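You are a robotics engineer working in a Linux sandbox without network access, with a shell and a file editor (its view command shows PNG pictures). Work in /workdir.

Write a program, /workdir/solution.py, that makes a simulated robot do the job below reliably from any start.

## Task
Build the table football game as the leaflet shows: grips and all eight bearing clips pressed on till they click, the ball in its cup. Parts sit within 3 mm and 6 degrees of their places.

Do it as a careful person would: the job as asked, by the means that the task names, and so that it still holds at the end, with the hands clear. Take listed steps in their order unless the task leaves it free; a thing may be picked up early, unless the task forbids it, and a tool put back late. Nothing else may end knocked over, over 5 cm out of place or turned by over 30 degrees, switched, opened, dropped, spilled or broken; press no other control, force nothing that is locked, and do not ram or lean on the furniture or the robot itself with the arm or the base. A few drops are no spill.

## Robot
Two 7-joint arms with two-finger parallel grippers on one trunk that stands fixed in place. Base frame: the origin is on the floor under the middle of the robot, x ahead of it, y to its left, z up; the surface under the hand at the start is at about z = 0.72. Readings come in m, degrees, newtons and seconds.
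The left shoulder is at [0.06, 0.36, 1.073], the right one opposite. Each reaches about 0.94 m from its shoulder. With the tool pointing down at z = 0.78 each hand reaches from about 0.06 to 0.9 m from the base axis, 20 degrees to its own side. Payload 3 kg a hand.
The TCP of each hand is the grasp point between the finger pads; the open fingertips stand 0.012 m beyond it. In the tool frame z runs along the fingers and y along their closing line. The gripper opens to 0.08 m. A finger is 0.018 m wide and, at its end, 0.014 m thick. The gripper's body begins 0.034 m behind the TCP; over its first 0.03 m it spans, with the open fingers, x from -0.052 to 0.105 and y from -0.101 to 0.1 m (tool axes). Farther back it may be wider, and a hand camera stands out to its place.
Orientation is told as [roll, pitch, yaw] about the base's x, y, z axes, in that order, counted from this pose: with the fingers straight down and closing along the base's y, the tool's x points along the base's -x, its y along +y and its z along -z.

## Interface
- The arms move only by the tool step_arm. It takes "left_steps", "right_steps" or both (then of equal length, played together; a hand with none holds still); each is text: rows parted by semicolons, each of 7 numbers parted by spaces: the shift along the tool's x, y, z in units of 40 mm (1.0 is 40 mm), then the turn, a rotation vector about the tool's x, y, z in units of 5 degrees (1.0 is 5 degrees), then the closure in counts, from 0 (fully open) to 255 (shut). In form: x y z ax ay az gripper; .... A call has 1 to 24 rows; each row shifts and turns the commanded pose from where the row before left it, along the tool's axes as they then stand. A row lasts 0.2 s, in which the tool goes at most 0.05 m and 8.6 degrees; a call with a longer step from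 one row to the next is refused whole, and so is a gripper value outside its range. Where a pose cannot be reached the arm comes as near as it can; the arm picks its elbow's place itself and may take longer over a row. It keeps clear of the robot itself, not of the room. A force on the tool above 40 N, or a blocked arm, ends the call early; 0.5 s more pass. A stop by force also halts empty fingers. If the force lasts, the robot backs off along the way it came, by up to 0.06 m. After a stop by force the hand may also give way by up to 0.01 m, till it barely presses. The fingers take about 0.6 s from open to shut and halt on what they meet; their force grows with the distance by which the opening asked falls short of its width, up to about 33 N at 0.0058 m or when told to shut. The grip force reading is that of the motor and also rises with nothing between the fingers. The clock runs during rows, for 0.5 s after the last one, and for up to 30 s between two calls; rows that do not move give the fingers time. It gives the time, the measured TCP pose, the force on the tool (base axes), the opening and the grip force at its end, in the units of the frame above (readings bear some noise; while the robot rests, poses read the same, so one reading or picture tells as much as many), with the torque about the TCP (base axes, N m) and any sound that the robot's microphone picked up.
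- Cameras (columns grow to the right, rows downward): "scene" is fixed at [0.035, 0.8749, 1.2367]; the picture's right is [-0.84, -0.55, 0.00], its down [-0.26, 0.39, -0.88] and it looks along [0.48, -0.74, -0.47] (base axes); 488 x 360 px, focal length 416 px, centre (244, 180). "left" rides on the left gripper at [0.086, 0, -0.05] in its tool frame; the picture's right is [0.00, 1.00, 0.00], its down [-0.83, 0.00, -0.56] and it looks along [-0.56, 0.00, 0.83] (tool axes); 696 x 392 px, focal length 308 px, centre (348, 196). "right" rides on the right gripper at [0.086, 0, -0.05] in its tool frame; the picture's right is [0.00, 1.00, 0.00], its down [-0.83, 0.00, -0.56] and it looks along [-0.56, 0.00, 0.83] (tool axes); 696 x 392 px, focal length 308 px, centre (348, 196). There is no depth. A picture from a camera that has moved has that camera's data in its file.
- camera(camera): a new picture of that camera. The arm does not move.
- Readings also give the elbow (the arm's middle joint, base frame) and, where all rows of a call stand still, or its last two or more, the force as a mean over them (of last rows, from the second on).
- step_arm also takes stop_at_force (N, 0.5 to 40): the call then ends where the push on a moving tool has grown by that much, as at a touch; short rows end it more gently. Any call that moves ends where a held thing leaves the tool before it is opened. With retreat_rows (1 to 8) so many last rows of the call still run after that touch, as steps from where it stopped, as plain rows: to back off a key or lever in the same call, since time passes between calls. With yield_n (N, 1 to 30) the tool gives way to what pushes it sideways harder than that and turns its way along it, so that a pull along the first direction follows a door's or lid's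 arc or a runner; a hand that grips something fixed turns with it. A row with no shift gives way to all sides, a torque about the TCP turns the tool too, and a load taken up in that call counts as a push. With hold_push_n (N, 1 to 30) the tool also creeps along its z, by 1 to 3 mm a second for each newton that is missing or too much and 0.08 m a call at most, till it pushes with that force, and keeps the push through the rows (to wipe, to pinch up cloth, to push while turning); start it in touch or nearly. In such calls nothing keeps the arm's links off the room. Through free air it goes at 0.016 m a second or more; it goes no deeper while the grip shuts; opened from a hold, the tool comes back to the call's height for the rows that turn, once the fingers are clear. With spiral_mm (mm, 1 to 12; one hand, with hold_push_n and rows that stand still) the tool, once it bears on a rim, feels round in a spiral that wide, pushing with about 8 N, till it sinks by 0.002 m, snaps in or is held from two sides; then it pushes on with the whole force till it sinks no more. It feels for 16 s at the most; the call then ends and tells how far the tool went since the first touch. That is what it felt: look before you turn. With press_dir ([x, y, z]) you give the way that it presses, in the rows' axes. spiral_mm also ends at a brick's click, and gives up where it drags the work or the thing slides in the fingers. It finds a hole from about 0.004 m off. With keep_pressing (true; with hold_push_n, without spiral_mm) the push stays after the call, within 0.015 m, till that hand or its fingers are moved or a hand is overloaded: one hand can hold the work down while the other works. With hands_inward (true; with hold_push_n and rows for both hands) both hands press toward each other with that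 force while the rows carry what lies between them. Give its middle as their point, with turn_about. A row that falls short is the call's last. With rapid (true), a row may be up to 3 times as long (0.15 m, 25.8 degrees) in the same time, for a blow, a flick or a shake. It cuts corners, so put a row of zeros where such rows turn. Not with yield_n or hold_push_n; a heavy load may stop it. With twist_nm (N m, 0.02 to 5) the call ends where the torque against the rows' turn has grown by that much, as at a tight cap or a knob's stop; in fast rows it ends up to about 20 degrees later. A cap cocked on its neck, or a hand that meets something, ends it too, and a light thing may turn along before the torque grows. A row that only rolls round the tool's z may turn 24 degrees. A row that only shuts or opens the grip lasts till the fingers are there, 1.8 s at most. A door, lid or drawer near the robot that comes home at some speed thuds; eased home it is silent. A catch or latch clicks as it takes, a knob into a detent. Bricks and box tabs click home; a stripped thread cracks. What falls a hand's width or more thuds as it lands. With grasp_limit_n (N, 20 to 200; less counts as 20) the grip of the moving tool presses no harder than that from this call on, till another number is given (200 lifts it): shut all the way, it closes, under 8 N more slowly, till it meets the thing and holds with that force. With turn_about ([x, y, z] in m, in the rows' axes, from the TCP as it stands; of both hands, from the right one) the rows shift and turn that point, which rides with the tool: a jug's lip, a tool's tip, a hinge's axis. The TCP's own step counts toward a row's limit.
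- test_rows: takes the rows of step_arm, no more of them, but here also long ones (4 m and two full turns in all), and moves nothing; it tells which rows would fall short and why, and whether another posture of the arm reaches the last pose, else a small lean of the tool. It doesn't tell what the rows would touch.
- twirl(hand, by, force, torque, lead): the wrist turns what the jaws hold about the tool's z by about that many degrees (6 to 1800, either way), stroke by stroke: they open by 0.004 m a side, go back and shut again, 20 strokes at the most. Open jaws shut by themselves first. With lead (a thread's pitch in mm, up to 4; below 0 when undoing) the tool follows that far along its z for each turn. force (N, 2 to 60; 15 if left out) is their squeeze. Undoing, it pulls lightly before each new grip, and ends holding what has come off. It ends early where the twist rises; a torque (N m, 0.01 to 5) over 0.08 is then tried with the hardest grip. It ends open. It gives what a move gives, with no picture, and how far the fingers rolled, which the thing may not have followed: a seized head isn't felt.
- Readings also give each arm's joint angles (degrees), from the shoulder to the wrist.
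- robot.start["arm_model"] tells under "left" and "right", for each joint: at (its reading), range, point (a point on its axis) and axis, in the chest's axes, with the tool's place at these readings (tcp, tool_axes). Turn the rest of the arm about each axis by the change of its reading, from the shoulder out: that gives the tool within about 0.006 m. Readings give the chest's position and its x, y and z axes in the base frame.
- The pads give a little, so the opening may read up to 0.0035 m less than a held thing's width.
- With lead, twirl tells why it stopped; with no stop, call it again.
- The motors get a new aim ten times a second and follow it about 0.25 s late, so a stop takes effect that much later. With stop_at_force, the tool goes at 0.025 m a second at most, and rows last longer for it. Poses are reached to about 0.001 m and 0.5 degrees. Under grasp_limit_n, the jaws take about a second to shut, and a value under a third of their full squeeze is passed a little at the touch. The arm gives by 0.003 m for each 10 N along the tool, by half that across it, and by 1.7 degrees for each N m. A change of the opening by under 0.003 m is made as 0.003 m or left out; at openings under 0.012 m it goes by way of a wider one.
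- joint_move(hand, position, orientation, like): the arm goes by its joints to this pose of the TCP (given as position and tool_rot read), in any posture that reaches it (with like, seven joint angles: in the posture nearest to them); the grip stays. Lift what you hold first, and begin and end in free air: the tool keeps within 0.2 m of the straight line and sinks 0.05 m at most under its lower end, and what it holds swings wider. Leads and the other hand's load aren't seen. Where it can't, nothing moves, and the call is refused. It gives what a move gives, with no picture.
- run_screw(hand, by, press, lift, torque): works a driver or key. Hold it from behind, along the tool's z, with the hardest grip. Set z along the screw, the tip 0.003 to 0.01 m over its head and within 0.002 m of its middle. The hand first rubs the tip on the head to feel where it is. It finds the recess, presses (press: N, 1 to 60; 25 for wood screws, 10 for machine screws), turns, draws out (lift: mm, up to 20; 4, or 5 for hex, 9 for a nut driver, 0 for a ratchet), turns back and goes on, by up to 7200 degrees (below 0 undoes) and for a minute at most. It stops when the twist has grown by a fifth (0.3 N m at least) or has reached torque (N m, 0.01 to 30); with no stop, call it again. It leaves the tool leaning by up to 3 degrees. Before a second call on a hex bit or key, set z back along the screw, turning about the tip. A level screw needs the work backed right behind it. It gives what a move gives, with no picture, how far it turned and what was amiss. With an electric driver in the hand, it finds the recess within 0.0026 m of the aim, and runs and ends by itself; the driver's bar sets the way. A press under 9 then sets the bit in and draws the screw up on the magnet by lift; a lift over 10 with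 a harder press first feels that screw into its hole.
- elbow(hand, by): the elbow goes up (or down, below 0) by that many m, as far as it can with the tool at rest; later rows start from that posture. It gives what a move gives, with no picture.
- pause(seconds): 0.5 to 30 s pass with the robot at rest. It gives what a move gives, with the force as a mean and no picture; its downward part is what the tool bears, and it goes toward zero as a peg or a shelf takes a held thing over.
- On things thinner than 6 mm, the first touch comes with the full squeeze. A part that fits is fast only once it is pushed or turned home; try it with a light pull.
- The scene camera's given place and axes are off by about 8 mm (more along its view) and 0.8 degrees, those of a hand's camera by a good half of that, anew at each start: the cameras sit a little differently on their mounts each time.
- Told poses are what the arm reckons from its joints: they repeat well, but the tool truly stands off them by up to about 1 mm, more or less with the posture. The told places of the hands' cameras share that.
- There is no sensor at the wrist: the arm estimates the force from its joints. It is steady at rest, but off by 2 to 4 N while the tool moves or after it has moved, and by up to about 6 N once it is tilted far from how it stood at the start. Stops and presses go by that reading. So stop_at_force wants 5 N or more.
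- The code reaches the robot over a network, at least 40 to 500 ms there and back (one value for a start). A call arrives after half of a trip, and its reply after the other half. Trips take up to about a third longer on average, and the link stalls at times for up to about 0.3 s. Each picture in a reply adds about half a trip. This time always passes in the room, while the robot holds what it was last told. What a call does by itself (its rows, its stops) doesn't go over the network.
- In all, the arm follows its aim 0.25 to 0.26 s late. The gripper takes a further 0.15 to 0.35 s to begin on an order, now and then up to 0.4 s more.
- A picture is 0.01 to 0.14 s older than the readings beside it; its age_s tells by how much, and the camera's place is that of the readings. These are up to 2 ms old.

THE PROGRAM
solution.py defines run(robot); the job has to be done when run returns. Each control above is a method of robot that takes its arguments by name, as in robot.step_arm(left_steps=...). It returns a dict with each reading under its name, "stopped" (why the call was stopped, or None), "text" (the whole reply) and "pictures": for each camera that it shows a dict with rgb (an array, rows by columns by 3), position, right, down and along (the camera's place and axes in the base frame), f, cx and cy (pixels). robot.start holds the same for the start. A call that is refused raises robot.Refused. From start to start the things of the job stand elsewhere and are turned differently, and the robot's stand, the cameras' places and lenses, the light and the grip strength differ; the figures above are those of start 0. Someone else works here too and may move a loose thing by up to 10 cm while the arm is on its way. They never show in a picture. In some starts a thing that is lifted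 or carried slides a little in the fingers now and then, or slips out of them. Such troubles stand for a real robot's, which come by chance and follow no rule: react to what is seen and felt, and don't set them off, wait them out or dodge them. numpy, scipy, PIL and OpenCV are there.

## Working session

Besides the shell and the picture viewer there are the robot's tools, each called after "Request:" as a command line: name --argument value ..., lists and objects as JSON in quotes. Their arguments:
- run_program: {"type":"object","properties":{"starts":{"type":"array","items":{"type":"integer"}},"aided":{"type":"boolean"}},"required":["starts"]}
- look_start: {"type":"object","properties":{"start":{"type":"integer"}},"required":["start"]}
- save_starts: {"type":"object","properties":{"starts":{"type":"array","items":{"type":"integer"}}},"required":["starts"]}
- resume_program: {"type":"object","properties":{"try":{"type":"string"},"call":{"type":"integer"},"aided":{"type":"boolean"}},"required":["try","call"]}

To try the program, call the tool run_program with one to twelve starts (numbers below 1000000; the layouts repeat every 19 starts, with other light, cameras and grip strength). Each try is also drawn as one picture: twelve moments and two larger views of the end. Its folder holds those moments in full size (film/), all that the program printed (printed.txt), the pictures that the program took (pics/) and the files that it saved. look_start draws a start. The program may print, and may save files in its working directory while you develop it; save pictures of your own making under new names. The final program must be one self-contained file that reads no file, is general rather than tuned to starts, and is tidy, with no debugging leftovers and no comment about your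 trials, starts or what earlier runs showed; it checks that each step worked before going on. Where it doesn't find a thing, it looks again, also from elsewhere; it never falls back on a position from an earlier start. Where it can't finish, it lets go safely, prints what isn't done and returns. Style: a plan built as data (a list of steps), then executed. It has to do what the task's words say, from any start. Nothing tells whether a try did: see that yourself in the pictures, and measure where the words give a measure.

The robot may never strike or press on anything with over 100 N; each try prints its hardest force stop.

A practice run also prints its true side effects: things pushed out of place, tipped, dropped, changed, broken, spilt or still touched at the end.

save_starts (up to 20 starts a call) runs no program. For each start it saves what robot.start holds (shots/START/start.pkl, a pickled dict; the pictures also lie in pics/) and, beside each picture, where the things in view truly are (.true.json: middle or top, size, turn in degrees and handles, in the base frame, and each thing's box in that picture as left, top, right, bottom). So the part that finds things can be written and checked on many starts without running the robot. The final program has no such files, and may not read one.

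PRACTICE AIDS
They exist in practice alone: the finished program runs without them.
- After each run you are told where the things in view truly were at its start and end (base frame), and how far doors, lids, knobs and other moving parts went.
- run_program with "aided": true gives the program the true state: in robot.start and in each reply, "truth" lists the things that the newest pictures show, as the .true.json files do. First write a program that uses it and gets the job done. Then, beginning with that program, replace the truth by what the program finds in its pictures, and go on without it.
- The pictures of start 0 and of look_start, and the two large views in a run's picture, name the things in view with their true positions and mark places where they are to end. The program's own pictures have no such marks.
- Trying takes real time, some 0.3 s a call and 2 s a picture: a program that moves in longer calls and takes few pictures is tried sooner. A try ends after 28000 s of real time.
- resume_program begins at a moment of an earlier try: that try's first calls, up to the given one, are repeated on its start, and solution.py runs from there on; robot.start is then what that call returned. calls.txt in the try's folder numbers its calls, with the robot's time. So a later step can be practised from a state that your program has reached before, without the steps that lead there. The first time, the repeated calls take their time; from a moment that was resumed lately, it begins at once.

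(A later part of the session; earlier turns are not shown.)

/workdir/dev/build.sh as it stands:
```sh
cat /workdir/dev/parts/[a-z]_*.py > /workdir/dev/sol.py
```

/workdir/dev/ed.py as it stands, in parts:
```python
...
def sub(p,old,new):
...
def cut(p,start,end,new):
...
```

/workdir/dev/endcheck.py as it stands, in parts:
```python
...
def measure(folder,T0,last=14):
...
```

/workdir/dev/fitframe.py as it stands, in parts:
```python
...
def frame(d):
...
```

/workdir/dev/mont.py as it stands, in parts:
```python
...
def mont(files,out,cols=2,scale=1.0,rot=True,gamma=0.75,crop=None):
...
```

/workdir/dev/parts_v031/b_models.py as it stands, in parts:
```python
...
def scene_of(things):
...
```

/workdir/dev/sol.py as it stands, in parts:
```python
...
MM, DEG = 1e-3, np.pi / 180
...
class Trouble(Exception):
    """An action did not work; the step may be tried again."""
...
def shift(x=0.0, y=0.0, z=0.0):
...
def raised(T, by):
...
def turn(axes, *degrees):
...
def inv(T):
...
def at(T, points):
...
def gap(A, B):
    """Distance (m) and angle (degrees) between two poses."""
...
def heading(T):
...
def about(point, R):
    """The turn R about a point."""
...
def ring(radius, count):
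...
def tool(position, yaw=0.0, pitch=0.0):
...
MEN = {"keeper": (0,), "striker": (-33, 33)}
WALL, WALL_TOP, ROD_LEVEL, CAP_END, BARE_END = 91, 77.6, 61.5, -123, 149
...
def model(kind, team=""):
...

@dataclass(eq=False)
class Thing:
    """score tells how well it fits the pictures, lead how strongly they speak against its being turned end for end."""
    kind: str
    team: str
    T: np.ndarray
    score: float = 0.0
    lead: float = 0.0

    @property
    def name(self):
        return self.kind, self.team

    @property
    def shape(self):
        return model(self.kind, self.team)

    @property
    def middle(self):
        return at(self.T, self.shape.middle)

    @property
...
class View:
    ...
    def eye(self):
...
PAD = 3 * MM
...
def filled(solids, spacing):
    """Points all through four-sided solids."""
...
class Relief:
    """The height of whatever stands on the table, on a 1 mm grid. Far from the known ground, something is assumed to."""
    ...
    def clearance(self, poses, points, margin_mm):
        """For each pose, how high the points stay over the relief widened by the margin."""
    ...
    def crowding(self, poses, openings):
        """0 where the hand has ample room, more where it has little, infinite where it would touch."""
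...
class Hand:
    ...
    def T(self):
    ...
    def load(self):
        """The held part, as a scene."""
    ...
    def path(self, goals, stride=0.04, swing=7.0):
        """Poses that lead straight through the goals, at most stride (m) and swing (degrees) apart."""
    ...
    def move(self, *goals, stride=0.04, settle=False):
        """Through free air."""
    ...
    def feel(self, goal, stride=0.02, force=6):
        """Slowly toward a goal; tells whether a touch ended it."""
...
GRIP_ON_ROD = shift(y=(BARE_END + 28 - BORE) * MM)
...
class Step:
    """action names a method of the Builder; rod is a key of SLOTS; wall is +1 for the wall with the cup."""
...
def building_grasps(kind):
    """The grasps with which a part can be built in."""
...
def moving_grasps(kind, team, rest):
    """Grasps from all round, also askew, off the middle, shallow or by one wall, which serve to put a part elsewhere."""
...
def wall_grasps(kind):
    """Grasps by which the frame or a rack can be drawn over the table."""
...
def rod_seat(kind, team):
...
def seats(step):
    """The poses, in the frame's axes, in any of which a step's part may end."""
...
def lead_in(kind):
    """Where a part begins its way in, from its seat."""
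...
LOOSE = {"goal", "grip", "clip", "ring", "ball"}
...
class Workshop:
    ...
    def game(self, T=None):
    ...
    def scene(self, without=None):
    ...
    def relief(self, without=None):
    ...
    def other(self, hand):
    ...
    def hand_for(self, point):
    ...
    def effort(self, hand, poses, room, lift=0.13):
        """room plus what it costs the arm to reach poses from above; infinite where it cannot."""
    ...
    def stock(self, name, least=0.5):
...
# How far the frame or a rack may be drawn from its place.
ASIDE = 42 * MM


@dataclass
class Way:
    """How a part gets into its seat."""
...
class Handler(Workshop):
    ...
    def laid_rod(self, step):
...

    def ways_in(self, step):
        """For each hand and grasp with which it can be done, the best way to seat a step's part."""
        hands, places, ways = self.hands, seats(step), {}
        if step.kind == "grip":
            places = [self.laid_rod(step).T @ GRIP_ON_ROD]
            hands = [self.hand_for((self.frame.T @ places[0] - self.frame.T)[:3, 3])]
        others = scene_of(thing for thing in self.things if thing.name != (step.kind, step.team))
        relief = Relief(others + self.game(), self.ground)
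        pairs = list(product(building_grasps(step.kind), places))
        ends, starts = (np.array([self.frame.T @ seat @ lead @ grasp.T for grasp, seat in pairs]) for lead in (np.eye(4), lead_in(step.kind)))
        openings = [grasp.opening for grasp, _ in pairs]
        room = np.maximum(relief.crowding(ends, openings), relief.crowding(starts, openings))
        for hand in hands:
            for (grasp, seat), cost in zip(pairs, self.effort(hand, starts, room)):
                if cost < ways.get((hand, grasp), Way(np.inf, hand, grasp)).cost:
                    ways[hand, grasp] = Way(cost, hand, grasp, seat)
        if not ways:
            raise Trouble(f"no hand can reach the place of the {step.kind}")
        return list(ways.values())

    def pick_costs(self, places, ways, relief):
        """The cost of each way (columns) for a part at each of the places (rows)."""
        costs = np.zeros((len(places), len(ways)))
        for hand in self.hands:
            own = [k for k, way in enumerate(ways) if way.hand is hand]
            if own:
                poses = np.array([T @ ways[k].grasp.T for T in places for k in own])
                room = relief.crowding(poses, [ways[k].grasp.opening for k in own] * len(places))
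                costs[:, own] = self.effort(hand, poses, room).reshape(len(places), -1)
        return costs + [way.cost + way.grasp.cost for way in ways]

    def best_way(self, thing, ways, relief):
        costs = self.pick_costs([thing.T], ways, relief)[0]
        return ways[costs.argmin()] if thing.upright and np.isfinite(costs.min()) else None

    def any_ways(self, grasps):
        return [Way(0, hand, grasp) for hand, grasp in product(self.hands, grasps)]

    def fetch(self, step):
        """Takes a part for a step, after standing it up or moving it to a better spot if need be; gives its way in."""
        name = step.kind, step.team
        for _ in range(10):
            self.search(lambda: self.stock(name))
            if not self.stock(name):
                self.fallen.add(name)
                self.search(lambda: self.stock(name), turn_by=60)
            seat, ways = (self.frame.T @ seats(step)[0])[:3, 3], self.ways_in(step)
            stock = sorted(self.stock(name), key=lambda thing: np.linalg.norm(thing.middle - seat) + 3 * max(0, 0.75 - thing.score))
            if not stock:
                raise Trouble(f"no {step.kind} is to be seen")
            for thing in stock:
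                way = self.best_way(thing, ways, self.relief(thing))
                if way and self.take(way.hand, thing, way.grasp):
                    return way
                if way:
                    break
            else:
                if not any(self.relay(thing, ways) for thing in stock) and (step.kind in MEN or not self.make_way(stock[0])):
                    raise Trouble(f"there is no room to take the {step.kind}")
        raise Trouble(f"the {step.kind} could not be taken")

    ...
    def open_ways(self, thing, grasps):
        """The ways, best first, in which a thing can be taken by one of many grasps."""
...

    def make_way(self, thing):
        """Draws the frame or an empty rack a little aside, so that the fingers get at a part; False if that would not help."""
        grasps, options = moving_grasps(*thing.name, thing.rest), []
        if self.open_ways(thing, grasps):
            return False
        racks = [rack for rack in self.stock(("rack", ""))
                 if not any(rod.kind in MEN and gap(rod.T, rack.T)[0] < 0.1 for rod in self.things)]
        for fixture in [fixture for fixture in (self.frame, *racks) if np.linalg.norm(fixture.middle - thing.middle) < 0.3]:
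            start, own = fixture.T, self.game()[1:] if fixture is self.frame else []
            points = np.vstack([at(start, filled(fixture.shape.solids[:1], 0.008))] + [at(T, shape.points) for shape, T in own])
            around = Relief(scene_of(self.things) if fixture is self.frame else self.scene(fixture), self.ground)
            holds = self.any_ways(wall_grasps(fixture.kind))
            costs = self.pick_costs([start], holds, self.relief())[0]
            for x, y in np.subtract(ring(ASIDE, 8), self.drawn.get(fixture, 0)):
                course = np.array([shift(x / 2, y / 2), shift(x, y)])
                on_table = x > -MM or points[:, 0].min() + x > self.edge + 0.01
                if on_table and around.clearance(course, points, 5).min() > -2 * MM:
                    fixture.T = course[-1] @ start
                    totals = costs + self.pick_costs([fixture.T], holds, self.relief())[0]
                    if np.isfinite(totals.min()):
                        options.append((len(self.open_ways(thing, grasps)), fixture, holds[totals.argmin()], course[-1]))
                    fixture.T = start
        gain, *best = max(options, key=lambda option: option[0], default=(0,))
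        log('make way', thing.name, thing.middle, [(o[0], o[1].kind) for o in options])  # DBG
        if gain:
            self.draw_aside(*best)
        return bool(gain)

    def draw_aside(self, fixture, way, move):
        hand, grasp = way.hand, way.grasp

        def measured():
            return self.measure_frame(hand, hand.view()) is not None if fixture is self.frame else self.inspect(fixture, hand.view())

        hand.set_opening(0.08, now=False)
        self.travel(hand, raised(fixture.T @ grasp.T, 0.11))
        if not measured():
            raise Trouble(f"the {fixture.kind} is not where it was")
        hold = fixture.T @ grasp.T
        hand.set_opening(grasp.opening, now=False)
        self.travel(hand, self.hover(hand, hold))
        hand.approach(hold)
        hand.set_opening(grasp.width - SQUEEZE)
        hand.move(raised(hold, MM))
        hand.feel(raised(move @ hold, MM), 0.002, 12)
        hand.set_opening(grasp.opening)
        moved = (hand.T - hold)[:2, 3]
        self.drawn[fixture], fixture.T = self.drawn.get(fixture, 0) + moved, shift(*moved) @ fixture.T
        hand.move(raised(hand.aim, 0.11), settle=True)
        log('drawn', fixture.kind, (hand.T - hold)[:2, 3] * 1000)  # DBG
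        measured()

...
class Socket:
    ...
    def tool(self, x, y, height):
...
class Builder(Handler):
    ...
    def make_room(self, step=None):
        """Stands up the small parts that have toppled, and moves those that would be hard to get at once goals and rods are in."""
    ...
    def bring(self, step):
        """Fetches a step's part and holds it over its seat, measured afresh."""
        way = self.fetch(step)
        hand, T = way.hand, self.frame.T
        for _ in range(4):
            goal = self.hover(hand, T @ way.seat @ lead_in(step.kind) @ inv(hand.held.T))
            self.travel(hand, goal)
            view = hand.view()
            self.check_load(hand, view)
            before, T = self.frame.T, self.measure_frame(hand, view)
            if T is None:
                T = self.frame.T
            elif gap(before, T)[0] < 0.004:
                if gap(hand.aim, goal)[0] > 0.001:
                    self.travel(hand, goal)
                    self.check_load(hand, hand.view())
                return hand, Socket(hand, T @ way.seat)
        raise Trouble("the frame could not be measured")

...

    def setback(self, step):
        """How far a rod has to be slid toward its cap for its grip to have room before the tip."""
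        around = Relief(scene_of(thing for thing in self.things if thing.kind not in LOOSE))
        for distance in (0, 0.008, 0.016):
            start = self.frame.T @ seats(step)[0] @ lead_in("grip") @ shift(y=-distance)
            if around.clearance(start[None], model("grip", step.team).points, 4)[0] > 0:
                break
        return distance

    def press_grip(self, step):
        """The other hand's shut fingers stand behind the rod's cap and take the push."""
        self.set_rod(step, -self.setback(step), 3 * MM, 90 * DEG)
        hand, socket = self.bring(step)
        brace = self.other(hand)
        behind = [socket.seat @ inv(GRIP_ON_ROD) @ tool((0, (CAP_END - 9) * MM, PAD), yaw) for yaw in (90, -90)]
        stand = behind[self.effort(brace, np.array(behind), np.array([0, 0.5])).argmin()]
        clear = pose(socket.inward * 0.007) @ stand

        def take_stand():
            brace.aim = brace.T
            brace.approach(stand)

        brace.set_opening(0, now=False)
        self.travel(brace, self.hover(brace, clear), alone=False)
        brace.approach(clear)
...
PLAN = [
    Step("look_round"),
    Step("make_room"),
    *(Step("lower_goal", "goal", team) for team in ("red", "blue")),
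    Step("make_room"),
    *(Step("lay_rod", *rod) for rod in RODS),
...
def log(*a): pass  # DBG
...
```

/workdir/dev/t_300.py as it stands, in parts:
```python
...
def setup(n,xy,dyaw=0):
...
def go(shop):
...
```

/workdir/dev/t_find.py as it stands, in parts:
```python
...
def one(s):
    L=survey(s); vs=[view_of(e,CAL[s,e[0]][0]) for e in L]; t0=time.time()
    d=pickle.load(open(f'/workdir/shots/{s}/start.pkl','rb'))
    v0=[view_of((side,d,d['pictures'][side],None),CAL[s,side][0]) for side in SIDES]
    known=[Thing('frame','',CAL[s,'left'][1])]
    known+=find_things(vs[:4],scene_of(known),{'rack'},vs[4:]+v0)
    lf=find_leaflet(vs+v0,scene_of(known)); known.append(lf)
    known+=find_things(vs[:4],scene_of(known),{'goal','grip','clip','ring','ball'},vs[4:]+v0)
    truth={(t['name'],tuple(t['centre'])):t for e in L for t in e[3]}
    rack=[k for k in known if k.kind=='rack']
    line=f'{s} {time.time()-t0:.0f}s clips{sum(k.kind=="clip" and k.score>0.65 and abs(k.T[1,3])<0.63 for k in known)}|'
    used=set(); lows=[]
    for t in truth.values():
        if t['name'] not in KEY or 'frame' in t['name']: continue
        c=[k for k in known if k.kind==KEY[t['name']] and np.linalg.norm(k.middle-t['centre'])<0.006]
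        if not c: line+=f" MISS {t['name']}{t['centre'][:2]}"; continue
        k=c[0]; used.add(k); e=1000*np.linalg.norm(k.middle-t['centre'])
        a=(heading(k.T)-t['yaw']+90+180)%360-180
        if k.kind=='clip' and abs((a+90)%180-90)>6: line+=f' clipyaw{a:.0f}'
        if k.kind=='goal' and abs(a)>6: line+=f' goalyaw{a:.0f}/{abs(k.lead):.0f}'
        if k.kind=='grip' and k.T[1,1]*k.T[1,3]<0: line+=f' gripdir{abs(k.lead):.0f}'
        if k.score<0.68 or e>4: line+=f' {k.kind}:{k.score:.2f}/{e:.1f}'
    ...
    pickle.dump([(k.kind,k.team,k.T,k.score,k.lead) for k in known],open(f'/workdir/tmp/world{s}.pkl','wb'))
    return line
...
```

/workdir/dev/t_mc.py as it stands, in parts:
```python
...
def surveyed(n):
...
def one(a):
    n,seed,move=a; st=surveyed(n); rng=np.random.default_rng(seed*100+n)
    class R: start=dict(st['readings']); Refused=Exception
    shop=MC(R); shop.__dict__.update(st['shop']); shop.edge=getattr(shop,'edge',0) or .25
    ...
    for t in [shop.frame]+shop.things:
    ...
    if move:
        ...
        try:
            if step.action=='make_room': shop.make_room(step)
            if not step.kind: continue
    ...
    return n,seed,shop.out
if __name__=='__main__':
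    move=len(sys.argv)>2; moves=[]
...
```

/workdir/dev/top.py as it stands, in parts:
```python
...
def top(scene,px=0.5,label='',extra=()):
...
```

```bash
cd /workdir; export OMP_NUM_THREADS=1 OPENBLAS_NUM_THREADS=1; cat > dev/t_300b.py <<'E'
import sys; sys.path.insert(0,'/workdir/dev')
from t_300 import *
import io,contextlib
def why(shop,step):
    places=[shop.laid_rod(step).T@GRIP_ON_ROD]
    others=scene_of(t for t in shop.things if t.name!=(step.kind,step.team))
    for name,rel in (('all',Relief(others+shop.game(),shop.ground)),('noground',Relief(others+shop.game())),('game',Relief(shop.game()))):
        pairs=list(product(building_grasps('grip'),places))
        ends,starts=(np.array([shop.frame.T@seat@lead@g.T for g,seat in pairs]) for lead in (np.eye(4),lead_in('grip')))
        o=[g.opening for g,_ in pairs]
        print(name,'\n ends',rel.crowding(ends,o),'\n starts',rel.crowding(starts,o))
    for h in shop.hands: print(h.side,shop.effort(h,starts,np.zeros(len(starts))))
    print(starts[:,:3,3])
for n,xy,rod in ((15,(.415,-.125),('keeper','red')),(0,(.5,.085),('keeper','blue'))):
    with contextlib.redirect_stdout(io.StringIO()):
        shop=setup(n,xy); go(shop)
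    step=Step('press_grip','grip',rod[1],rod); shop.built.pop(step,None)
    why(shop,step)
    print(shop.ground.min(0),shop.ground.max(0))
E
python dev/t_300b.py; sed -n 1,209p dev/parts/b_models.py | grep -n -i -A14 "def rack\|def frame\|def rod_\|def grip" | head -120
```

```text
all 
 ends [0.  0.  0.  0.3 0.  0.3 0.  0.  inf inf 0.  0. ] 
 starts [0.  0.  0.3 0.3 0.3 inf 0.  0.  0.3 1.3 0.  0.3]
noground 
 ends [0.  0.  0.  0.  0.  0.3 0.  0.  inf inf 0.  0. ] 
 starts [0.  0.  0.  0.  0.3 inf 0.  0.  0.3 1.3 0.  0. ]
game 
 ends [0.  0.  0.  0.  0.  0.3 0.  0.  inf inf 0.  0. ] 
 starts [0.  0.  0.  0.  0.3 inf 0.  0.  0.3 1.3 0.  0. ]
left [1.379 1.4   1.417   inf 1.362 1.349 1.434 1.432 1.439 1.445 1.452 1.512]
right [ inf  inf  inf  inf  inf  inf  inf  inf  inf 2.42  inf  inf]
[[ 0.311 -0.308  0.787]
 [ 0.311 -0.308  0.789]
 [ 0.311 -0.309  0.79 ]
 [ 0.311 -0.309  0.79 ]
 [ 0.311 -0.307  0.788]
 [ 0.311 -0.307  0.789]
 [ 0.311 -0.308  0.787]
 [ 0.311 -0.307  0.789]
 [ 0.311 -0.306  0.79 ]
 [ 0.311 -0.306  0.79 ]
 [ 0.311 -0.308  0.788]
 [ 0.311 -0.309  0.789]]
[ 0.298 -0.558  0.72 ] [0.695 0.377 0.806]
all 
 ends [0.3 0.  0.  0.  0.3 0.3 0.3 0.3 inf inf 0.  0. ] 
 starts [inf inf inf 1.3 inf inf inf inf inf 1.3 inf inf]
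noground 
 ends [0.3 0.  0.  0.  0.3 0.3 0.3 0.3 inf inf 0.  0. ] 
 starts [inf inf inf 1.3 inf inf inf inf inf 1.3 inf inf]
game 
 ends [0.  0.  0.  0.  0.  0.3 0.  0.  inf inf 0.  0. ] 
 starts [0.  0.  0.  0.  0.3 inf 0.  0.  0.3 1.3 0.  0. ]
left [0.009 0.03  0.116 0.268 0.226 0.441 0.003 0.035 0.093 0.142 0.02  0.09 ]
right [  inf   inf   inf   inf   inf 1.07    inf   inf 3.856 1.64    inf   inf]
[[0.602 0.269 0.787]
 [0.602 0.269 0.789]
 [0.602 0.27  0.79 ]
 [0.602 0.271 0.79 ]
 [0.602 0.268 0.788]
 [0.602 0.268 0.789]
 [0.602 0.269 0.787]
 [0.602 0.268 0.789]
 [0.602 0.268 0.79 ]
 [0.602 0.267 0.79 ]
 [0.602 0.269 0.788]
 [0.602 0.27  0.789]]
[ 0.294 -0.404  0.72 ] [0.704 0.535 0.806]
73:def frame_model():
74-    """x runs to the blue end, y to the wall with the cup, z up from the table."""
75-    solids = [box(-173, 173, -97, 97, 0, 12.7, "wood"), drum(2, WALL_TOP, 86, 12.4, "black", (0, WALL), 20)]
76-    floor = [box(-135.3, 135.3, -85, 85, 12.7, 15.7, "green")]
77-    angles = np.linspace(0, 2 * np.pi, 41)
78-    circle = 28.2 * np.c_[np.cos(angles), np.sin(angles)]
79-    lines = [((0, -80.9), (0, 80.9)), *zip(circle[:-1], circle[1:])]
80-    for y in (-1, 1):
81-        solids.append(box(-147, 147, y * 85.03, y * 97.03, 12.7, 58.5, "wood"))
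82-        for half, low, high in ((3.64, 58.5, 66.7), (7.17, 66.7, WALL_TOP)):
83-            cuts = [-147, *(slot + k * half for slot in SLOTS.values() for k in (-1, 1)), 147]
84-            solids += [box(a, b, y * 85.03, y * 97.03, low, high, "wood") for a, b in zip(cuts[::2], cuts[1::2])]
85-        lines.append(((-132.9, y * 80.9), (132.9, y * 80.9)))
86-    for x, team in ((-1, "red"), (1, "blue")):
87-        solids.append(box(x * 169.6, x * 173, -29.8, 29.8, 12.7, 20.4, team))
--
100:def rack_model():
101-    return Shape([box(-50, 50, -100, 100, 0, 4.3, "wood"),
102-                  *(box(-50, 50, y * 83.4, y * 93, 4.3, 52, "wood") for y in (-1, 1)),
103-                  *(box(a, b, y * 83.4, y * 93, 52, 59, "wood")
104-                    for y in (-1, 1) for a, b in ((-50, -33.6), (-26.4, 26.4), (33.6, 50)))])
105-
106-
107:def rod_model(men, team):
108-    """y runs along the axis to the bare end, z to the men's heads."""
109-    solids = [drum(1, CAP_END + 6.7, BARE_END, 3, "shiny", sides=12), drum(1, CAP_END, CAP_END + 6.7, 5, "black"),
110-              *(drum(1, y - 5, y + 5, 6.8, "black") for y in (-58.2, 58.2))]
111-    for y in men:
112-        solids += [box(-5.4, 5.4, y - 8.6, y + 8.6, -12, 9.5, team), box(-2.4, 2.4, y - 3.8, y + 3.8, -35.3, -21.6, team),
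113-                   box(-4.3, 4.3, y - 6.3, y + 6.3, -21.6, -12, "white"), box(-3.4, 3.4, y - 6.2, y + 6.2, -43, -35.3, "black"),
114-                   drum(2, 9.5, 16.5, 5.3, "white", (0, y), 10), drum(2, 16.5, 20, 5.3, "white", (0, y), 10, 2)]
115-    return Shape(solids, middle=np.zeros(3))
116-
117-
118-def goal_model(team):
119-    """The mouth faces +x."""
120-    return Shape([box(-16.5, 13.8, -28.8, 28.8, 44, 47.6, team), box(-16.5, -13.7, -26.1, 26.1, 0, 44, team),
121-                  *(box(-16.5, 12.7, y * 26.1, y * 28.8, 0, 44, team) for y in (-1, 1)),
--
133:def grip_model(team):
134-    """The bore opens toward -y."""
135-    return Shape([drum(1, -28, 24, 10, team, sides=8), drum(1, 24, 28, 10, team, sides=8, end_radius=8)])
136-
137-
138-def ball_model():
139-    angles = np.radians(np.linspace(-80, 80, 9))
140-    heights, radii = 10.05 * np.sin(angles), 10.05 * np.cos(angles)
141-    return Shape([drum(2, heights[k], heights[k + 1], radii[k], "white", end_radius=radii[k + 1]) for k in range(8)])
142-
143-
144-def leaflet_model():
145-    """A board that leans back from its lower edge, in strips for the height map."""
146-    return Shape([Solid(rectangle(0.5 * w, 0.5 * w + 20, -213, 213, 0), rectangle(0.5 * w, 0.5 * w + 20, -213, 213, 0.866 * w + 9), "white")
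147-                  for w in range(0, 307, 10)])
```

View /workdir/tmp/a.png

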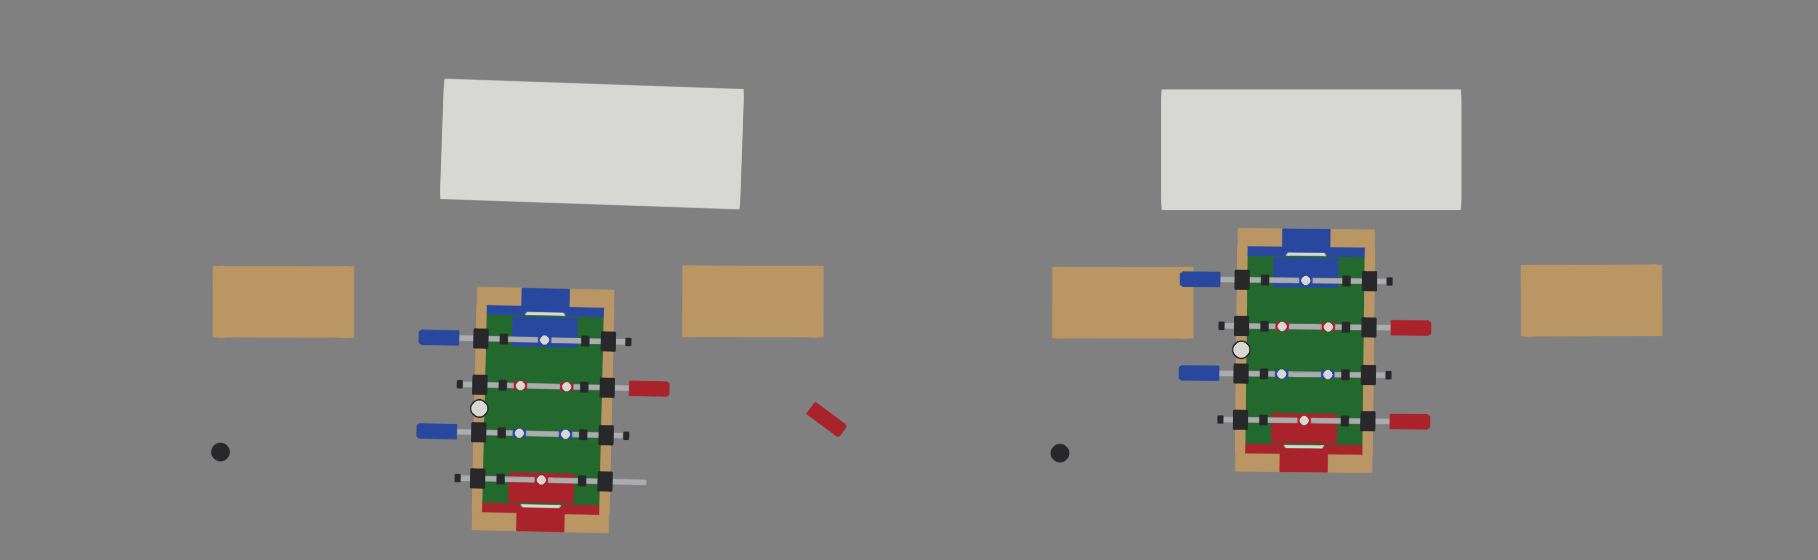

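```bash
cd /workdir; cat dev/ed.py; sed -n 1,30p dev/parts/a_geometry.py; grep -n "CAP_END\b.*=\|BARE_END\b.*=\|^SLOTS\|^WALL\|^MEN" dev/parts/*.py; grep -n "def ring" -A5 dev/parts/*.py; grep -n "class Thing" -A40 dev/parts/*.py | head -60
```

```text
P='/workdir/dev/parts/'
import glob
def _p(p): return glob.glob(P+p+'_*.py')[0] if len(p)==1 else p
def sub(p,old,new):
    p=_p(p); s=open(p).read(); assert s.count(old)==1,(p,old,s.count(old)); open(p,'w').write(s.replace(old,new))
def cut(p,start,end,new):
    p=_p(p); s=open(p).read(); a=s.index(start); b=s.index(end,a) if end else len(s); open(p,'w').write(s[:a]+new+s[b:])
"""Builds the table football game in the leaflet's order: goals, rods, bearing clips, grips, ball.

Every part is a small solid model that is fitted to the hand cameras' pictures. The same models
make a height map against which grasps and paths are checked. Lengths in the models are in mm,
all others in m; poses are 4 x 4 matrices in the base frame unless said otherwise.
"""
from dataclasses import dataclass, replace
from functools import cache, cached_property
from itertools import product

import cv2
import numpy as np
from scipy.optimize import least_squares
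from scipy.spatial.transform import Rotation

MM, DEG = 1e-3, np.pi / 180
TABLE = 0.72
SIDES = {"left": 1, "right": -1}


class Trouble(Exception):
    """An action did not work; the step may be tried again."""


class Refusal(Trouble):
    """The robot has refused a call; nothing has moved."""


# ---------------------------------------------------------------- poses

dev/parts/b_models.py:68:SLOTS = {("keeper", "red"): -100, ("striker", "blue"): -34, ("striker", "red"): 34, ("keeper", "blue"): 100}
dev/parts/b_models.py:69:MEN = {"keeper": (0,), "striker": (-33, 33)}
dev/parts/b_models.py:70:WALL, WALL_TOP, ROD_LEVEL, CAP_END, BARE_END = 91, 77.6, 61.5, -123, 149
dev/parts/b_models.py:109:    solids = [drum(1, CAP_END + 6.7, BARE_END, 3, "shiny", sides=12), drum(1, CAP_END, CAP_END + 6.7, 5, "black"),
dev/parts/a_geometry.py:87:def ring(radius, count):
dev/parts/a_geometry.py-88-    return [(radius * np.cos(angle), radius * np.sin(angle)) for angle in np.arange(count) * 2 * np.pi / count]
dev/parts/a_geometry.py-89-
dev/parts/a_geometry.py-90-
dev/parts/a_geometry.py-91-DOWN = turn("y", 180)
dev/parts/a_geometry.py-92-RESTS = [np.eye(4), turn("x", 90), turn("x", -90), turn("y", 90), turn("y", -90), turn("x", 180)]
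dev/parts/b_models.py:170:class Thing:
dev/parts/b_models.py-171-    """score tells how well it fits the pictures, lead how strongly they speak against its being turned end for end."""
dev/parts/b_models.py-172-    kind: str
dev/parts/b_models.py-173-    team: str
dev/parts/b_models.py-174-    T: np.ndarray
dev/parts/b_models.py-175-    score: float = 0.0
dev/parts/b_models.py-176-    lead: float = 0.0
dev/parts/b_models.py-177-
dev/parts/b_models.py-178-    @property
dev/parts/b_models.py-179-    def name(self):
dev/parts/b_models.py-180-        return self.kind, self.team
dev/parts/b_models.py-181-
dev/parts/b_models.py-182-    @property
dev/parts/b_models.py-183-    def shape(self):
dev/parts/b_models.py-184-        return model(self.kind, self.team)
dev/parts/b_models.py-185-
dev/parts/b_models.py-186-    @property
dev/parts/b_models.py-187-    def middle(self):
dev/parts/b_models.py-188-        return at(self.T, self.shape.middle)
dev/parts/b_models.py-189-
dev/parts/b_models.py-190-    @property
dev/parts/b_models.py-191-    def rest(self):
dev/parts/b_models.py-192-        """The index in RESTS of the side that it lies on."""
dev/parts/b_models.py-193-        return int(np.argmax([rest[2, :3] @ self.T[2, :3] for rest in RESTS]))
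dev/parts/b_models.py-194-
dev/parts/b_models.py-195-    @property
dev/parts/b_models.py-196-    def upright(self):
dev/parts/b_models.py-197-        """Whether it lies the way up in which it is built in."""
dev/parts/b_models.py-198-        return self.T[2, 2] > 0.8
dev/parts/b_models.py-199-
dev/parts/b_models.py-200-    def flat(self):
dev/parts/b_models.py-201-        """Its pose if it lay flat on the table."""
dev/parts/b_models.py-202-        rest = RESTS[self.rest]
dev/parts/b_models.py-203-        return self.shape.resting(turn("z", heading(self.T @ inv(rest))) @ rest, self.middle)
dev/parts/b_models.py-204-
dev/parts/b_models.py-205-
dev/parts/b_models.py-206-def scene_of(things):
dev/parts/b_models.py-207-    return [(thing.shape, thing.T) for thing in things]
dev/parts/b_models.py-208-
dev/parts/b_models.py-209-
```

```bash
cd /workdir; cat > /tmp/e1.py <<'E'
import sys; sys.path.insert(0,'/workdir/dev')
from ed import *
sub('a','from itertools import product','from itertools import combinations, product')
sub('h','''ASIDE = 42 * MM

''','''ASIDE = 42 * MM
# By how much a rod may be slid toward its cap, for its grip to have room before the tip.
SETBACKS = (0, 8 * MM, 16 * MM)

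''')
sub('h','''@dataclass(eq=False)
class Load(Thing):''','''@dataclass
class Draw:
    """The frame or a rack is held in some way and drawn over the table."""
    fixture: Thing
    hold: Way
    move: np.ndarray


def supposing(draws, measure):
    """What a measure would give after some draws."""
    starts = [draw.fixture.T for draw in draws]
    for draw in draws:
        draw.fixture.T = draw.move @ draw.fixture.T
    value = measure()
    for draw, start in zip(draws, starts):
        draw.fixture.T = start
    return value


@dataclass(eq=False)
class Load(Thing):''')
cut('h','    def ways_in(self, step):','        others = scene_of(','''    def grip_hand(self, step):
        return self.hand_for((self.frame.T @ seats(step)[0] - self.frame.T)[:3, 3])

    def ways_in(self, step, seat=None):
        """For each hand and grasp with which it can be done, the best way to seat a step's part."""
        hands, places, ways = self.hands, seats(step), {}
        if step.kind == "grip":
            hands, places = [self.grip_hand(step)], [self.laid_rod(step).T @ GRIP_ON_ROD if seat is None else seat]
''')
sub('h','''        if not ways:
            raise Trouble(f"no hand can reach the place of the {step.kind}")
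        return list(ways.values())
''','''        return list(ways.values())

    def stands(self, step, seat):
        """The poses in which the other hand's shut fingers stand behind the rod of a grip's seat, and their costs."""
        poses = np.array([seat @ inv(GRIP_ON_ROD) @ tool((0, (CAP_END - 9) * MM, PAD), yaw) for yaw in (90, -90)])
        room = Relief(scene_of(self.things)).crowding(poses, 0) + (0, 0.5)
        return poses, self.effort(self.other(self.grip_hand(step)), poses, room)

    def seat_costs(self, step):
        """What it costs the hands to seat a step's part; for a grip, at each of the setbacks."""
        if step.kind != "grip":
            return [min((way.cost for way in self.ways_in(step)), default=np.inf)]
        fixtures, costs = Relief(scene_of(thing for thing in self.things if thing.kind not in LOOSE)), []
        for setback in SETBACKS:
            seat = seats(step)[0] @ shift(y=-setback)
            course = np.array([self.frame.T @ seat @ shift(y=y) @ lead_in("grip") for y in np.linspace(-56 * MM, 0, 8)])
            free = fixtures.clearance(course, model("grip", step.team).points, 4).min() > 0
            cost = min((way.cost for way in self.ways_in(step, seat)), default=np.inf) if free else np.inf
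            costs.append(cost + setback / (4 * MM) + self.stands(step, self.frame.T @ seat)[1].min())
        return costs

    def clear_seat(self, step):
        """Draws aside what keeps the hands from a step's seat; gives the seat's costs."""
        for _ in range(4):
            costs = self.seat_costs(step)
            if np.isfinite(min(costs)):
                return costs
            if not self.make_way(self.frame.middle, 0.5, lambda: min(self.seat_costs(step))):
                break
        raise Trouble(f"no hand can reach the place of the {step.kind}")
''')
sub('h','''            seat, ways = (self.frame.T @ seats(step)[0])[:3, 3], self.ways_in(step)
''','''            seat, ways = (self.frame.T @ seats(step)[0])[:3, 3], self.ways_in(step)
            if not ways:
                raise Trouble(f"the way to the {step.kind}'s place is barred")
''')
sub('h','not self.make_way(stock[0])','not self.uncover(stock[0])')
cut('h','    def make_way(self, thing):','        def measured():','''    def uncover(self, thing):
        """Makes way for the fingers to get at a part that they cannot take at all; tells whether it did."""
        def tightness():
            count = len(self.open_ways(thing, moving_grasps(*thing.name, thing.rest)))
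            return 1 / count if count else np.inf

        return tightness() == np.inf and self.make_way(thing.middle, 0.3, tightness)

    def make_way(self, point, radius, cost):
        """Draws the frame or an empty rack near a point aside, to where a cost is least; False if not even two draws make it finite."""
        racks = [rack for rack in self.stock(("rack", ""))
                 if not any(rod.kind in MEN and gap(rod.T, rack.T)[0] < 0.1 for rod in self.things)]
        choices = [list(self.draws(fixture)) for fixture in (*racks, self.frame) if np.linalg.norm(fixture.middle - point) < radius]
        for count in (1, 2):
            plans = [plan for some in combinations(choices, count) for plan in product(*some)]
            costs = [supposing(plan, cost) for plan in plans]
            log('make way', point, [(d.fixture.kind, d.move[:2, 3], c) for p, c in zip(plans, costs) for d in p if c < np.inf])  # DBG
            if min(costs, default=np.inf) < np.inf:
                self.draw_aside(plans[np.argmin(costs)][0])
                return True
        return False

    def draws(self, fixture):
        """The draws for which a fixture has room."""
        own = self.game()[1:] if fixture is self.frame else []
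        points = np.vstack([at(fixture.T, filled(fixture.shape.solids[:1], 0.008))] + [at(T, shape.points) for shape, T in own])
        around = Relief(scene_of(self.things) if fixture is self.frame else self.scene(fixture), self.ground)
        holds = self.any_ways(wall_grasps(fixture.kind))

        def hold_costs():
            return self.pick_costs([fixture.T], holds, self.relief())[0]

        before = hold_costs()
        for x, y in np.subtract([(0, 0), *ring(ASIDE, 8)], self.drawn.get(fixture, 0)):
            on_table = x > -MM or points[:, 0].min() + x > self.edge + 0.01
            course = np.array([shift(x / 2, y / 2), shift(x, y)])
            if np.hypot(x, y) > 0.01 and on_table and around.clearance(course, points, 5).min() > -2 * MM:
                costs = before + supposing([Draw(fixture, holds[0], course[-1])], hold_costs)
                if np.isfinite(costs.min()):
                    yield Draw(fixture, holds[costs.argmin()], course[-1])

    def draw_aside(self, draw):
        fixture, hand, grasp = draw.fixture, draw.hold.hand, draw.hold.grasp

''')
sub('h','hand.feel(raised(move @ hold, MM), 0.002, 12)','hand.feel(raised(draw.move @ hold, MM), 0.002, 12)')
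sub('i','''        way = self.fetch(step)
''','''        self.clear_seat(step)
        way = self.fetch(step)
''')
cut('i','    def setback(self, step):','    def press_grip(','')
sub('i','-self.setback(step), 3 * MM','-SETBACKS[np.argmin(self.clear_seat(step))], 3 * MM')
sub('i','''        brace = self.other(hand)
        behind = [socket.seat @ inv(GRIP_ON_ROD) @ tool((0, (CAP_END - 9) * MM, PAD), yaw) for yaw in (90, -90)]
        stand = behind[self.effort(brace, np.array(behind), np.array([0, 0.5])).argmin()]
''','''        poses, costs = self.stands(step, socket.seat)
        brace, stand = self.other(hand), poses[costs.argmin()]
''')
E
python /tmp/e1.py; sh dev/build.sh
cat > dev/t_frame.py <<'E'
"""offline: the frame is moved at a random step; arg: seeds"""
import sys; sys.path.insert(0,'/workdir/dev')
from t_mc import *
class FM(Dry):
    def draw_aside(s,d): f,m=d.fixture,d.move; s.out+=f' DRAG {f.kind} {np.round(m[:2,3]*1000)}'; f.T=m@f.T; s.drawn[f]=s.drawn.get(f,0)+m[:2,3]
    def examine(s,t): pass
def make(n,seed):
    st=surveyed(n); rng=np.random.default_rng(seed*100+n)
    class R: start=dict(st['readings']); Refused=Exception
    shop=FM(R); shop.__dict__.update(st['shop']); shop.edge=getattr(shop,'edge',0) or .25; shop.drawn={}
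    shop.things=[t for t in shop.things if t.kind=='leaflet' or (t.score>.55 and not(t.kind=='rack' and t.T[0,3]<.42))]
    return shop,rng
def shove(shop,rng):
    rel=Relief(scene_of(shop.things)); f=shop.frame
    pts=np.vstack([filled(f.shape.solids[:1],0.008)]+[at(p.T,p.shape.points) for p in shop.built.values()])
    for _ in range(200):
        T=shift(*ring(rng.uniform(.04,.1),36)[rng.integers(36)])@about(f.middle,turn('z',rng.uniform(-10,10)))@f.T
        if rel.clearance(T[None],pts,5)[0]>-.001 and at(T,pts)[:,0].min()>shop.edge-.02:
            shop.out+=f' shove{np.round((T-f.T)[:2,3]*1000)} to {np.round(T[:2,3]*1000)} {heading(T):.0f}'; f.T=T; return
def run_plan(shop,rng,when):
    for k,step in enumerate(PLAN):
        if k==when: shove(shop,rng)
        try:
            if step.action=='make_room': shop.make_room(step)
            if not step.kind: continue
            c=shop.clear_seat(step)
            if step.kind=='grip':
                sb=SETBACKS[np.argmin(c)]; shop.laid_rod(step).T=rod_seat(*step.rod)@shift(y=-sb)
                if sb: shop.out+=f' sb{sb*1000:.0f}'
            way=shop.fetch(step); way.hand.held=None; shop.built[step]=Thing(step.kind,step.team,seats(step)[0])
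            if step.kind=='grip': shop.laid_rod(step).T=rod_seat(*step.rod)
        except Trouble as e:
            shop.out+=f' FAIL({k} {step}: {e})'; pickle.dump(shop.scene(),open(f'/workdir/tmp/fail_{shop.tag}.pkl','wb')); break
def one(a):
    n,seed=a; shop,rng=make(n,seed); t0=time.time(); shop.tag=f'{n}_{seed}'
    when=-1 if seed==0 else rng.choice([1,2,3,3,5,7,9,13,17])
    run_plan(shop,rng,when)
    return n,seed,when,f'{time.time()-t0:.0f}s',re.sub(r' <.*?>','',shop.out)
if __name__=='__main__':
    with Pool(2) as p:
        for r in p.imap(one,[(n,s) for s in range(int(sys.argv[1]),int(sys.argv[2])) for n in range(19)]): print(*r,flush=True)
E
export OMP_NUM_THREADS=1 OPENBLAS_NUM_THREADS=1; timeout 570 python dev/t_frame.py 0 2
```

```text
0 0 -1 15s  sb8
1 0 -1 15s 
2 0 -1 15s 
3 0 -1 15s  sb8
4 0 -1 19s 
5 0 -1 14s 
6 0 -1 15s 
7 0 -1 14s 
8 0 -1 14s 
9 0 -1 13s 
10 0 -1 14s 
11 0 -1 21s 
12 0 -1 17s 
13 0 -1 17s 
14 0 -1 15s 
15 0 -1 15s 
16 0 -1 13s 
17 0 -1 16s 
18 0 -1 15s  sb8
0 1 9 16s  shove[-37. -21.] to [462.  21.] 1
1 1 3 17s  shove[ 54. -31.] to [ 611. -117.] 2 sb8
2 1 3 16s  shove[50. 29.] to [615.  -0.] -3 sb8
3 1 5 16s  shove[ 29. -50.] to [ 611. -101.] -3
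4 1 9 23s  shove[-30. -36.] to [533. -41.] 3 DRAG frame [ 0. 42.]
5 1 3 17s  shove[-77. -64.] to [ 476. -105.] -6
6 1 5 14s  shove[41. -7.] to [638.  62.] -8
7 1 1 13s  shove[-44.  25.] to [577.  86.] -5
8 1 1 16s  shove[-48.   0.] to [621.   6.] -6
9 1 5 13s  shove[-43. -25.] to [630.  10.] -7
10 1 7 15s  shove[ 8. 43.] to [556. -14.] 8 sb16
11 1 5 23s  shove[32. 38.] to [631.  -2.] 179 sb16
12 1 2 20s  shove[-20. -55.] to [428. -25.] 170
13 1 3 29s  shove[ 14. -75.] to [653. -77.] 12 DRAG frame [ 0. 42.] sb16
14 1 2 17s  shove[35. 20.] to [641. -62.] 0 sb8
15 1 7 18s  shove[-26. -72.] to [ 452. -188.] -0 DRAG frame [30. 30.] FAIL(18 press red grip on the red striker rod: the way to the grip's place is barred)
16 1 3 15s  shove[-58.  -0.] to [486.  -7.] -11
17 1 2 15s  shove[ 32. -38.] to [603. -30.] 15 sb8
18 1 3 18s  shove[-19. -50.] to [601. -24.] -6
```

```bash
cd /workdir; cat > /tmp/e2.py <<'E'
import sys; sys.path.insert(0,'/workdir/dev')
from ed import *
cut('h','    def uncover(self, thing):','    def make_way(','''    def uncover(self, thing, step):
        """Makes way for the fingers to get at a part that they cannot take at all, rather without barring its seat."""
        def tightness():
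            count = len(self.open_ways(thing, moving_grasps(*thing.name, thing.rest)))
            return 1 / count + np.isinf(self.seat_costs(step)).sum() if count else np.inf

        return tightness() == np.inf and self.make_way(thing.middle, 0.3, tightness)

''')
sub('h','self.uncover(stock[0])','self.uncover(stock[0], step)')
sub('/workdir/dev/t_frame.py','''        try:
            if step.action=='make_room': shop.make_room(step)
            if not step.kind: continue
''','''        if step.action=='make_room': shop.make_room(step)
        if not step.kind: continue
        for tr in range(4):
          try:
''')
cut('/workdir/dev/t_frame.py','        except Trouble as e:','def one(a)','''            break
          except Trouble as e:
            shop.out+=f' [{k} {e}]'
            if 'barred' not in str(e) or tr==3:
                shop.out+=' FAIL'; pickle.dump(shop.scene(),open(f'/workdir/tmp/fail_{shop.tag}.pkl','wb')); return
''')
E
python /tmp/e2.py; sh dev/build.sh; export OMP_NUM_THREADS=1 OPENBLAS_NUM_THREADS=1; rm -f tmp/fail_*; (python dev/t_frame.py 1 9 > tmp/frame.txt 2>&1; echo done)
```

```text
Still running in the background as job /tmp/bash_jobs.1000/fc2b5bbbdcb9 (pid 13052).
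```

```bash
cd /workdir; wc -l tmp/frame.txt; grep -c DRAG tmp/frame.txt; grep "DRAG\|\[[0-9]* [a-z]" tmp/frame.txt | cut -c1-220
```

```text
152 tmp/frame.txt
58
4 1 9 23s  shove[-30. -36.] to [533. -41.] 3 DRAG frame [ 0. 42.]
13 1 3 27s  shove[ 14. -75.] to [653. -77.] 12 DRAG frame [ 0. 42.] sb16
15 1 7 20s  shove[-26. -72.] to [ 452. -188.] -0 DRAG frame [ 0. 42.]
1 2 3 23s  shove[ 38. -65.] to [ 595. -152.] -4 DRAG frame [ 0. 42.]
8 2 17 22s  shove[ 10. -55.] to [678. -50.] 2 DRAG frame [ 0. 42.]
9 2 9 20s  shove[-13.  74.] to [660. 108.] -3 sb16 DRAG frame [ -0. -42.] [22 there is no room to take the ball] FAIL
10 2 3 20s  shove[ 28. -34.] to [576. -91.] -1 DRAG frame [ 0. 42.]
12 2 1 29s  shove[-33.  39.] to [414.  70.] -178 DRAG frame [ -0. -42.] [22 there is no room to take the ball] FAIL
15 2 13 20s  shove[ 33. -27.] to [ 511. -144.] 9 DRAG frame [ 0. 42.]
16 2 17 21s  shove[26. 71.] to [570.  65.] -2 DRAG frame [ -0. -42.] sb16 DRAG rack [ 0. 42.]
2 3 13 18s  shove[  1. -82.] to [ 565. -111.] 7 DRAG frame [ 0. 42.]
7 3 17 17s  shove[-33.  89.] to [588. 149.] -8 DRAG frame [ -0. -42.] sb8
8 3 7 19s  shove[-36. -63.] to [632. -57.] 7 DRAG frame [ 0. 42.]
9 3 7 15s  shove[ 8. 43.] to [681.  77.] 3 [22 there is no room to take the ball] FAIL
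10 3 2 18s  shove[ 11. -65.] to [ 559. -122.] -1 DRAG frame [-42.   0.]
11 3 3 30s  shove[-26.  44.] to [573.   3.] -179 DRAG frame [ 30. -30.]
14 3 5 24s  shove[ 25. -70.] to [ 631. -152.] -5 DRAG frame [-30.  30.]
15 3 7 21s  shove[ 16. -91.] to [ 494. -208.] -5 DRAG frame [-30.  30.]
16 3 1 23s  shove[36. 61.] to [579.  55.] -6 DRAG frame [-42.   0.] DRAG frame [ 42. -42.]
17 3 2 21s  shove[30. 36.] to [600.  43.] 9 DRAG frame [ -0. -42.]
0 4 13 17s  shove[11. 62.] to [509. 104.] -8 sb16 DRAG frame [ -0. -42.]
1 4 3 20s  shove[47. 55.] to [604. -31.] 3 DRAG rack [ 0. 42.]
2 4 9 25s  shove[-0. 92.] to [564.  63.] -8 DRAG rack [ 0. 42.] DRAG frame [ 30. -30.]
13 4 3 26s  shove[ 23. -39.] to [662. -40.] 8 DRAG frame [ 0. 42.]
16 4 7 20s  shove[ 13. -74.] to [557. -81.] -6 DRAG frame [ 0. 42.]
17 4 2 19s  shove[31. 55.] to [602.  63.] 4 DRAG frame [ -0. -42.]
18 4 5 21s  shove[-34.  93.] to [586. 119.] -2 DRAG frame [ -0. -42.]
1 5 17 20s  shove[  1. -74.] to [ 558. -160.] 6 DRAG frame [ 0. 42.]
3 5 3 18s  shove[-42.  35.] to [540. -16.] -2 DRAG rack [ 0. 42.] sb8
5 5 13 15s  shove[  8. -44.] to [560. -85.] -2 DRAG frame [ 0. 42.]
6 5 7 17s  shove[-11.  62.] to [586. 131.] -1 DRAG frame [ -0. -42.]
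7 5 9 17s  shove[ 0. 54.] to [620. 115.] 2 DRAG frame [ -0. -42.]
9 5 17 16s  shove[-27.  74.] to [645. 108.] -13 DRAG frame [ -0. -42.] [22 there is no room to take the ball] FAIL
10 5 3 18s  shove[-12. -63.] to [ 537. -120.] -5 DRAG frame [-30.  30.]
12 5 3 18s  shove[49. 84.] to [496. 114.] 170 DRAG frame [ -0. -42.] sb16 sb16
15 5 2 21s  shove[-29. -35.] to [ 449. -152.] 8 DRAG frame [ 0. 42.]
16 5 2 22s  shove[ -0. -67.] to [543. -73.] -16 DRAG frame [ 0. 42.]
17 5 7 19s  shove[-10.  55.] to [561.  63.] 12 DRAG rack [42.  0.]
18 5 3 21s  shove[ 18. -50.] to [638. -25.] 2 DRAG frame [-30. -30.] DRAG frame [ 0. 59.]
0 6 3 17s  shove[14. 38.] to [513.  80.] 6 DRAG frame [ -0. -42.] sb16
10 6 5 18s  shove[  8. -43.] to [ 556. -100.] 7 DRAG frame [ 0. 42.]
12 6 9 19s  shove[37. 45.] to [485.  75.] -178 DRAG frame [ -0. -42.]
13 6 3 39s  shove[ 30. -82.] to [670. -84.] 8 DRAG rack [-30. -30.] DRAG frame [ 0. 42.]
15 6 13 18s  shove[-10. -58.] to [ 468. -175.] 5 DRAG frame [ 0. 42.] sb16
17 6 7 18s  shove[-11.  61.] to [559.  69.] 5 DRAG frame [ -0. -42.]
18 6 2 19s  shove[ 15. -43.] to [635. -18.] -4 DRAG frame [-30.  30.]
0 7 3 19s  shove[ 0. 55.] to [499.  98.] 8 DRAG rack [ 0. 42.] DRAG frame [ -0. -42.]
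3 7 17 13s  shove[-22.  61.] to [561.  10.] 2 [20 no hand can reach the place of the grip] FAIL
4 7 7 21s  shove[-59.  71.] to [504.  66.] 1 DRAG frame [ -0. -42.]
9 7 13 16s  shove[-38. -66.] to [635. -32.] -7 DRAG frame [30. 30.]
11 7 3 26s  shove[33. 57.] to [631.  16.] 180 DRAG frame [ -0. -42.]
12 7 2 21s  shove[-31.  37.] to [417.  67.] 175 DRAG frame [ 30. -30.]
13 7 5 23s  shove[-44.  53.] to [595.  51.] 10 DRAG frame [ 30. -30.]
14 7 17 13s  shove[ 0. 74.] to [606.  -9.] 8 [20 no hand can reach the place of the grip] FAIL
18 7 9 18s  shove[ 22. -61.] to [642. -36.] 4 DRAG frame [-42.   0.] sb8
0 8 1 17s  shove[-20.  35.] to [478.  78.] -1 DRAG frame [ -0. -42.]
5 8 3 17s  shove[-78.  45.] to [474.   4.] -1 DRAG frame [ 30. -30.]
12 8 9 21s  shove[65. 55.] to [512.  85.] -177 DRAG rack [-42.   0.] DRAG frame [-30.  30.] DRAG frame [ 30. -30.]
15 8 17 16s  shove[ 28. -33.] to [ 506. -150.] -4 DRAG frame [ 0. 42.]
16 8 2 19s  shove[-24. -66.] to [519. -73.] -13 DRAG frame [ 0. 42.]
17 8 9 17s  shove[-12.  67.] to [559.  74.] 11 DRAG rack [42.  0.]
```

```bash
cd /workdir; cat > /tmp/v.py <<'E'
import sys; sys.path.insert(0,'/workdir/dev')
from top import *
fs=sorted(glob.glob('/workdir/tmp/fail_*.pkl'))
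mont([top(pickle.load(open(f,'rb')),0.5,f.split('fail_')[1]) for f in fs],'/workdir/tmp/a.png',3,1,False,1)
E
python /tmp/v.py
```

```text
(no output)
```

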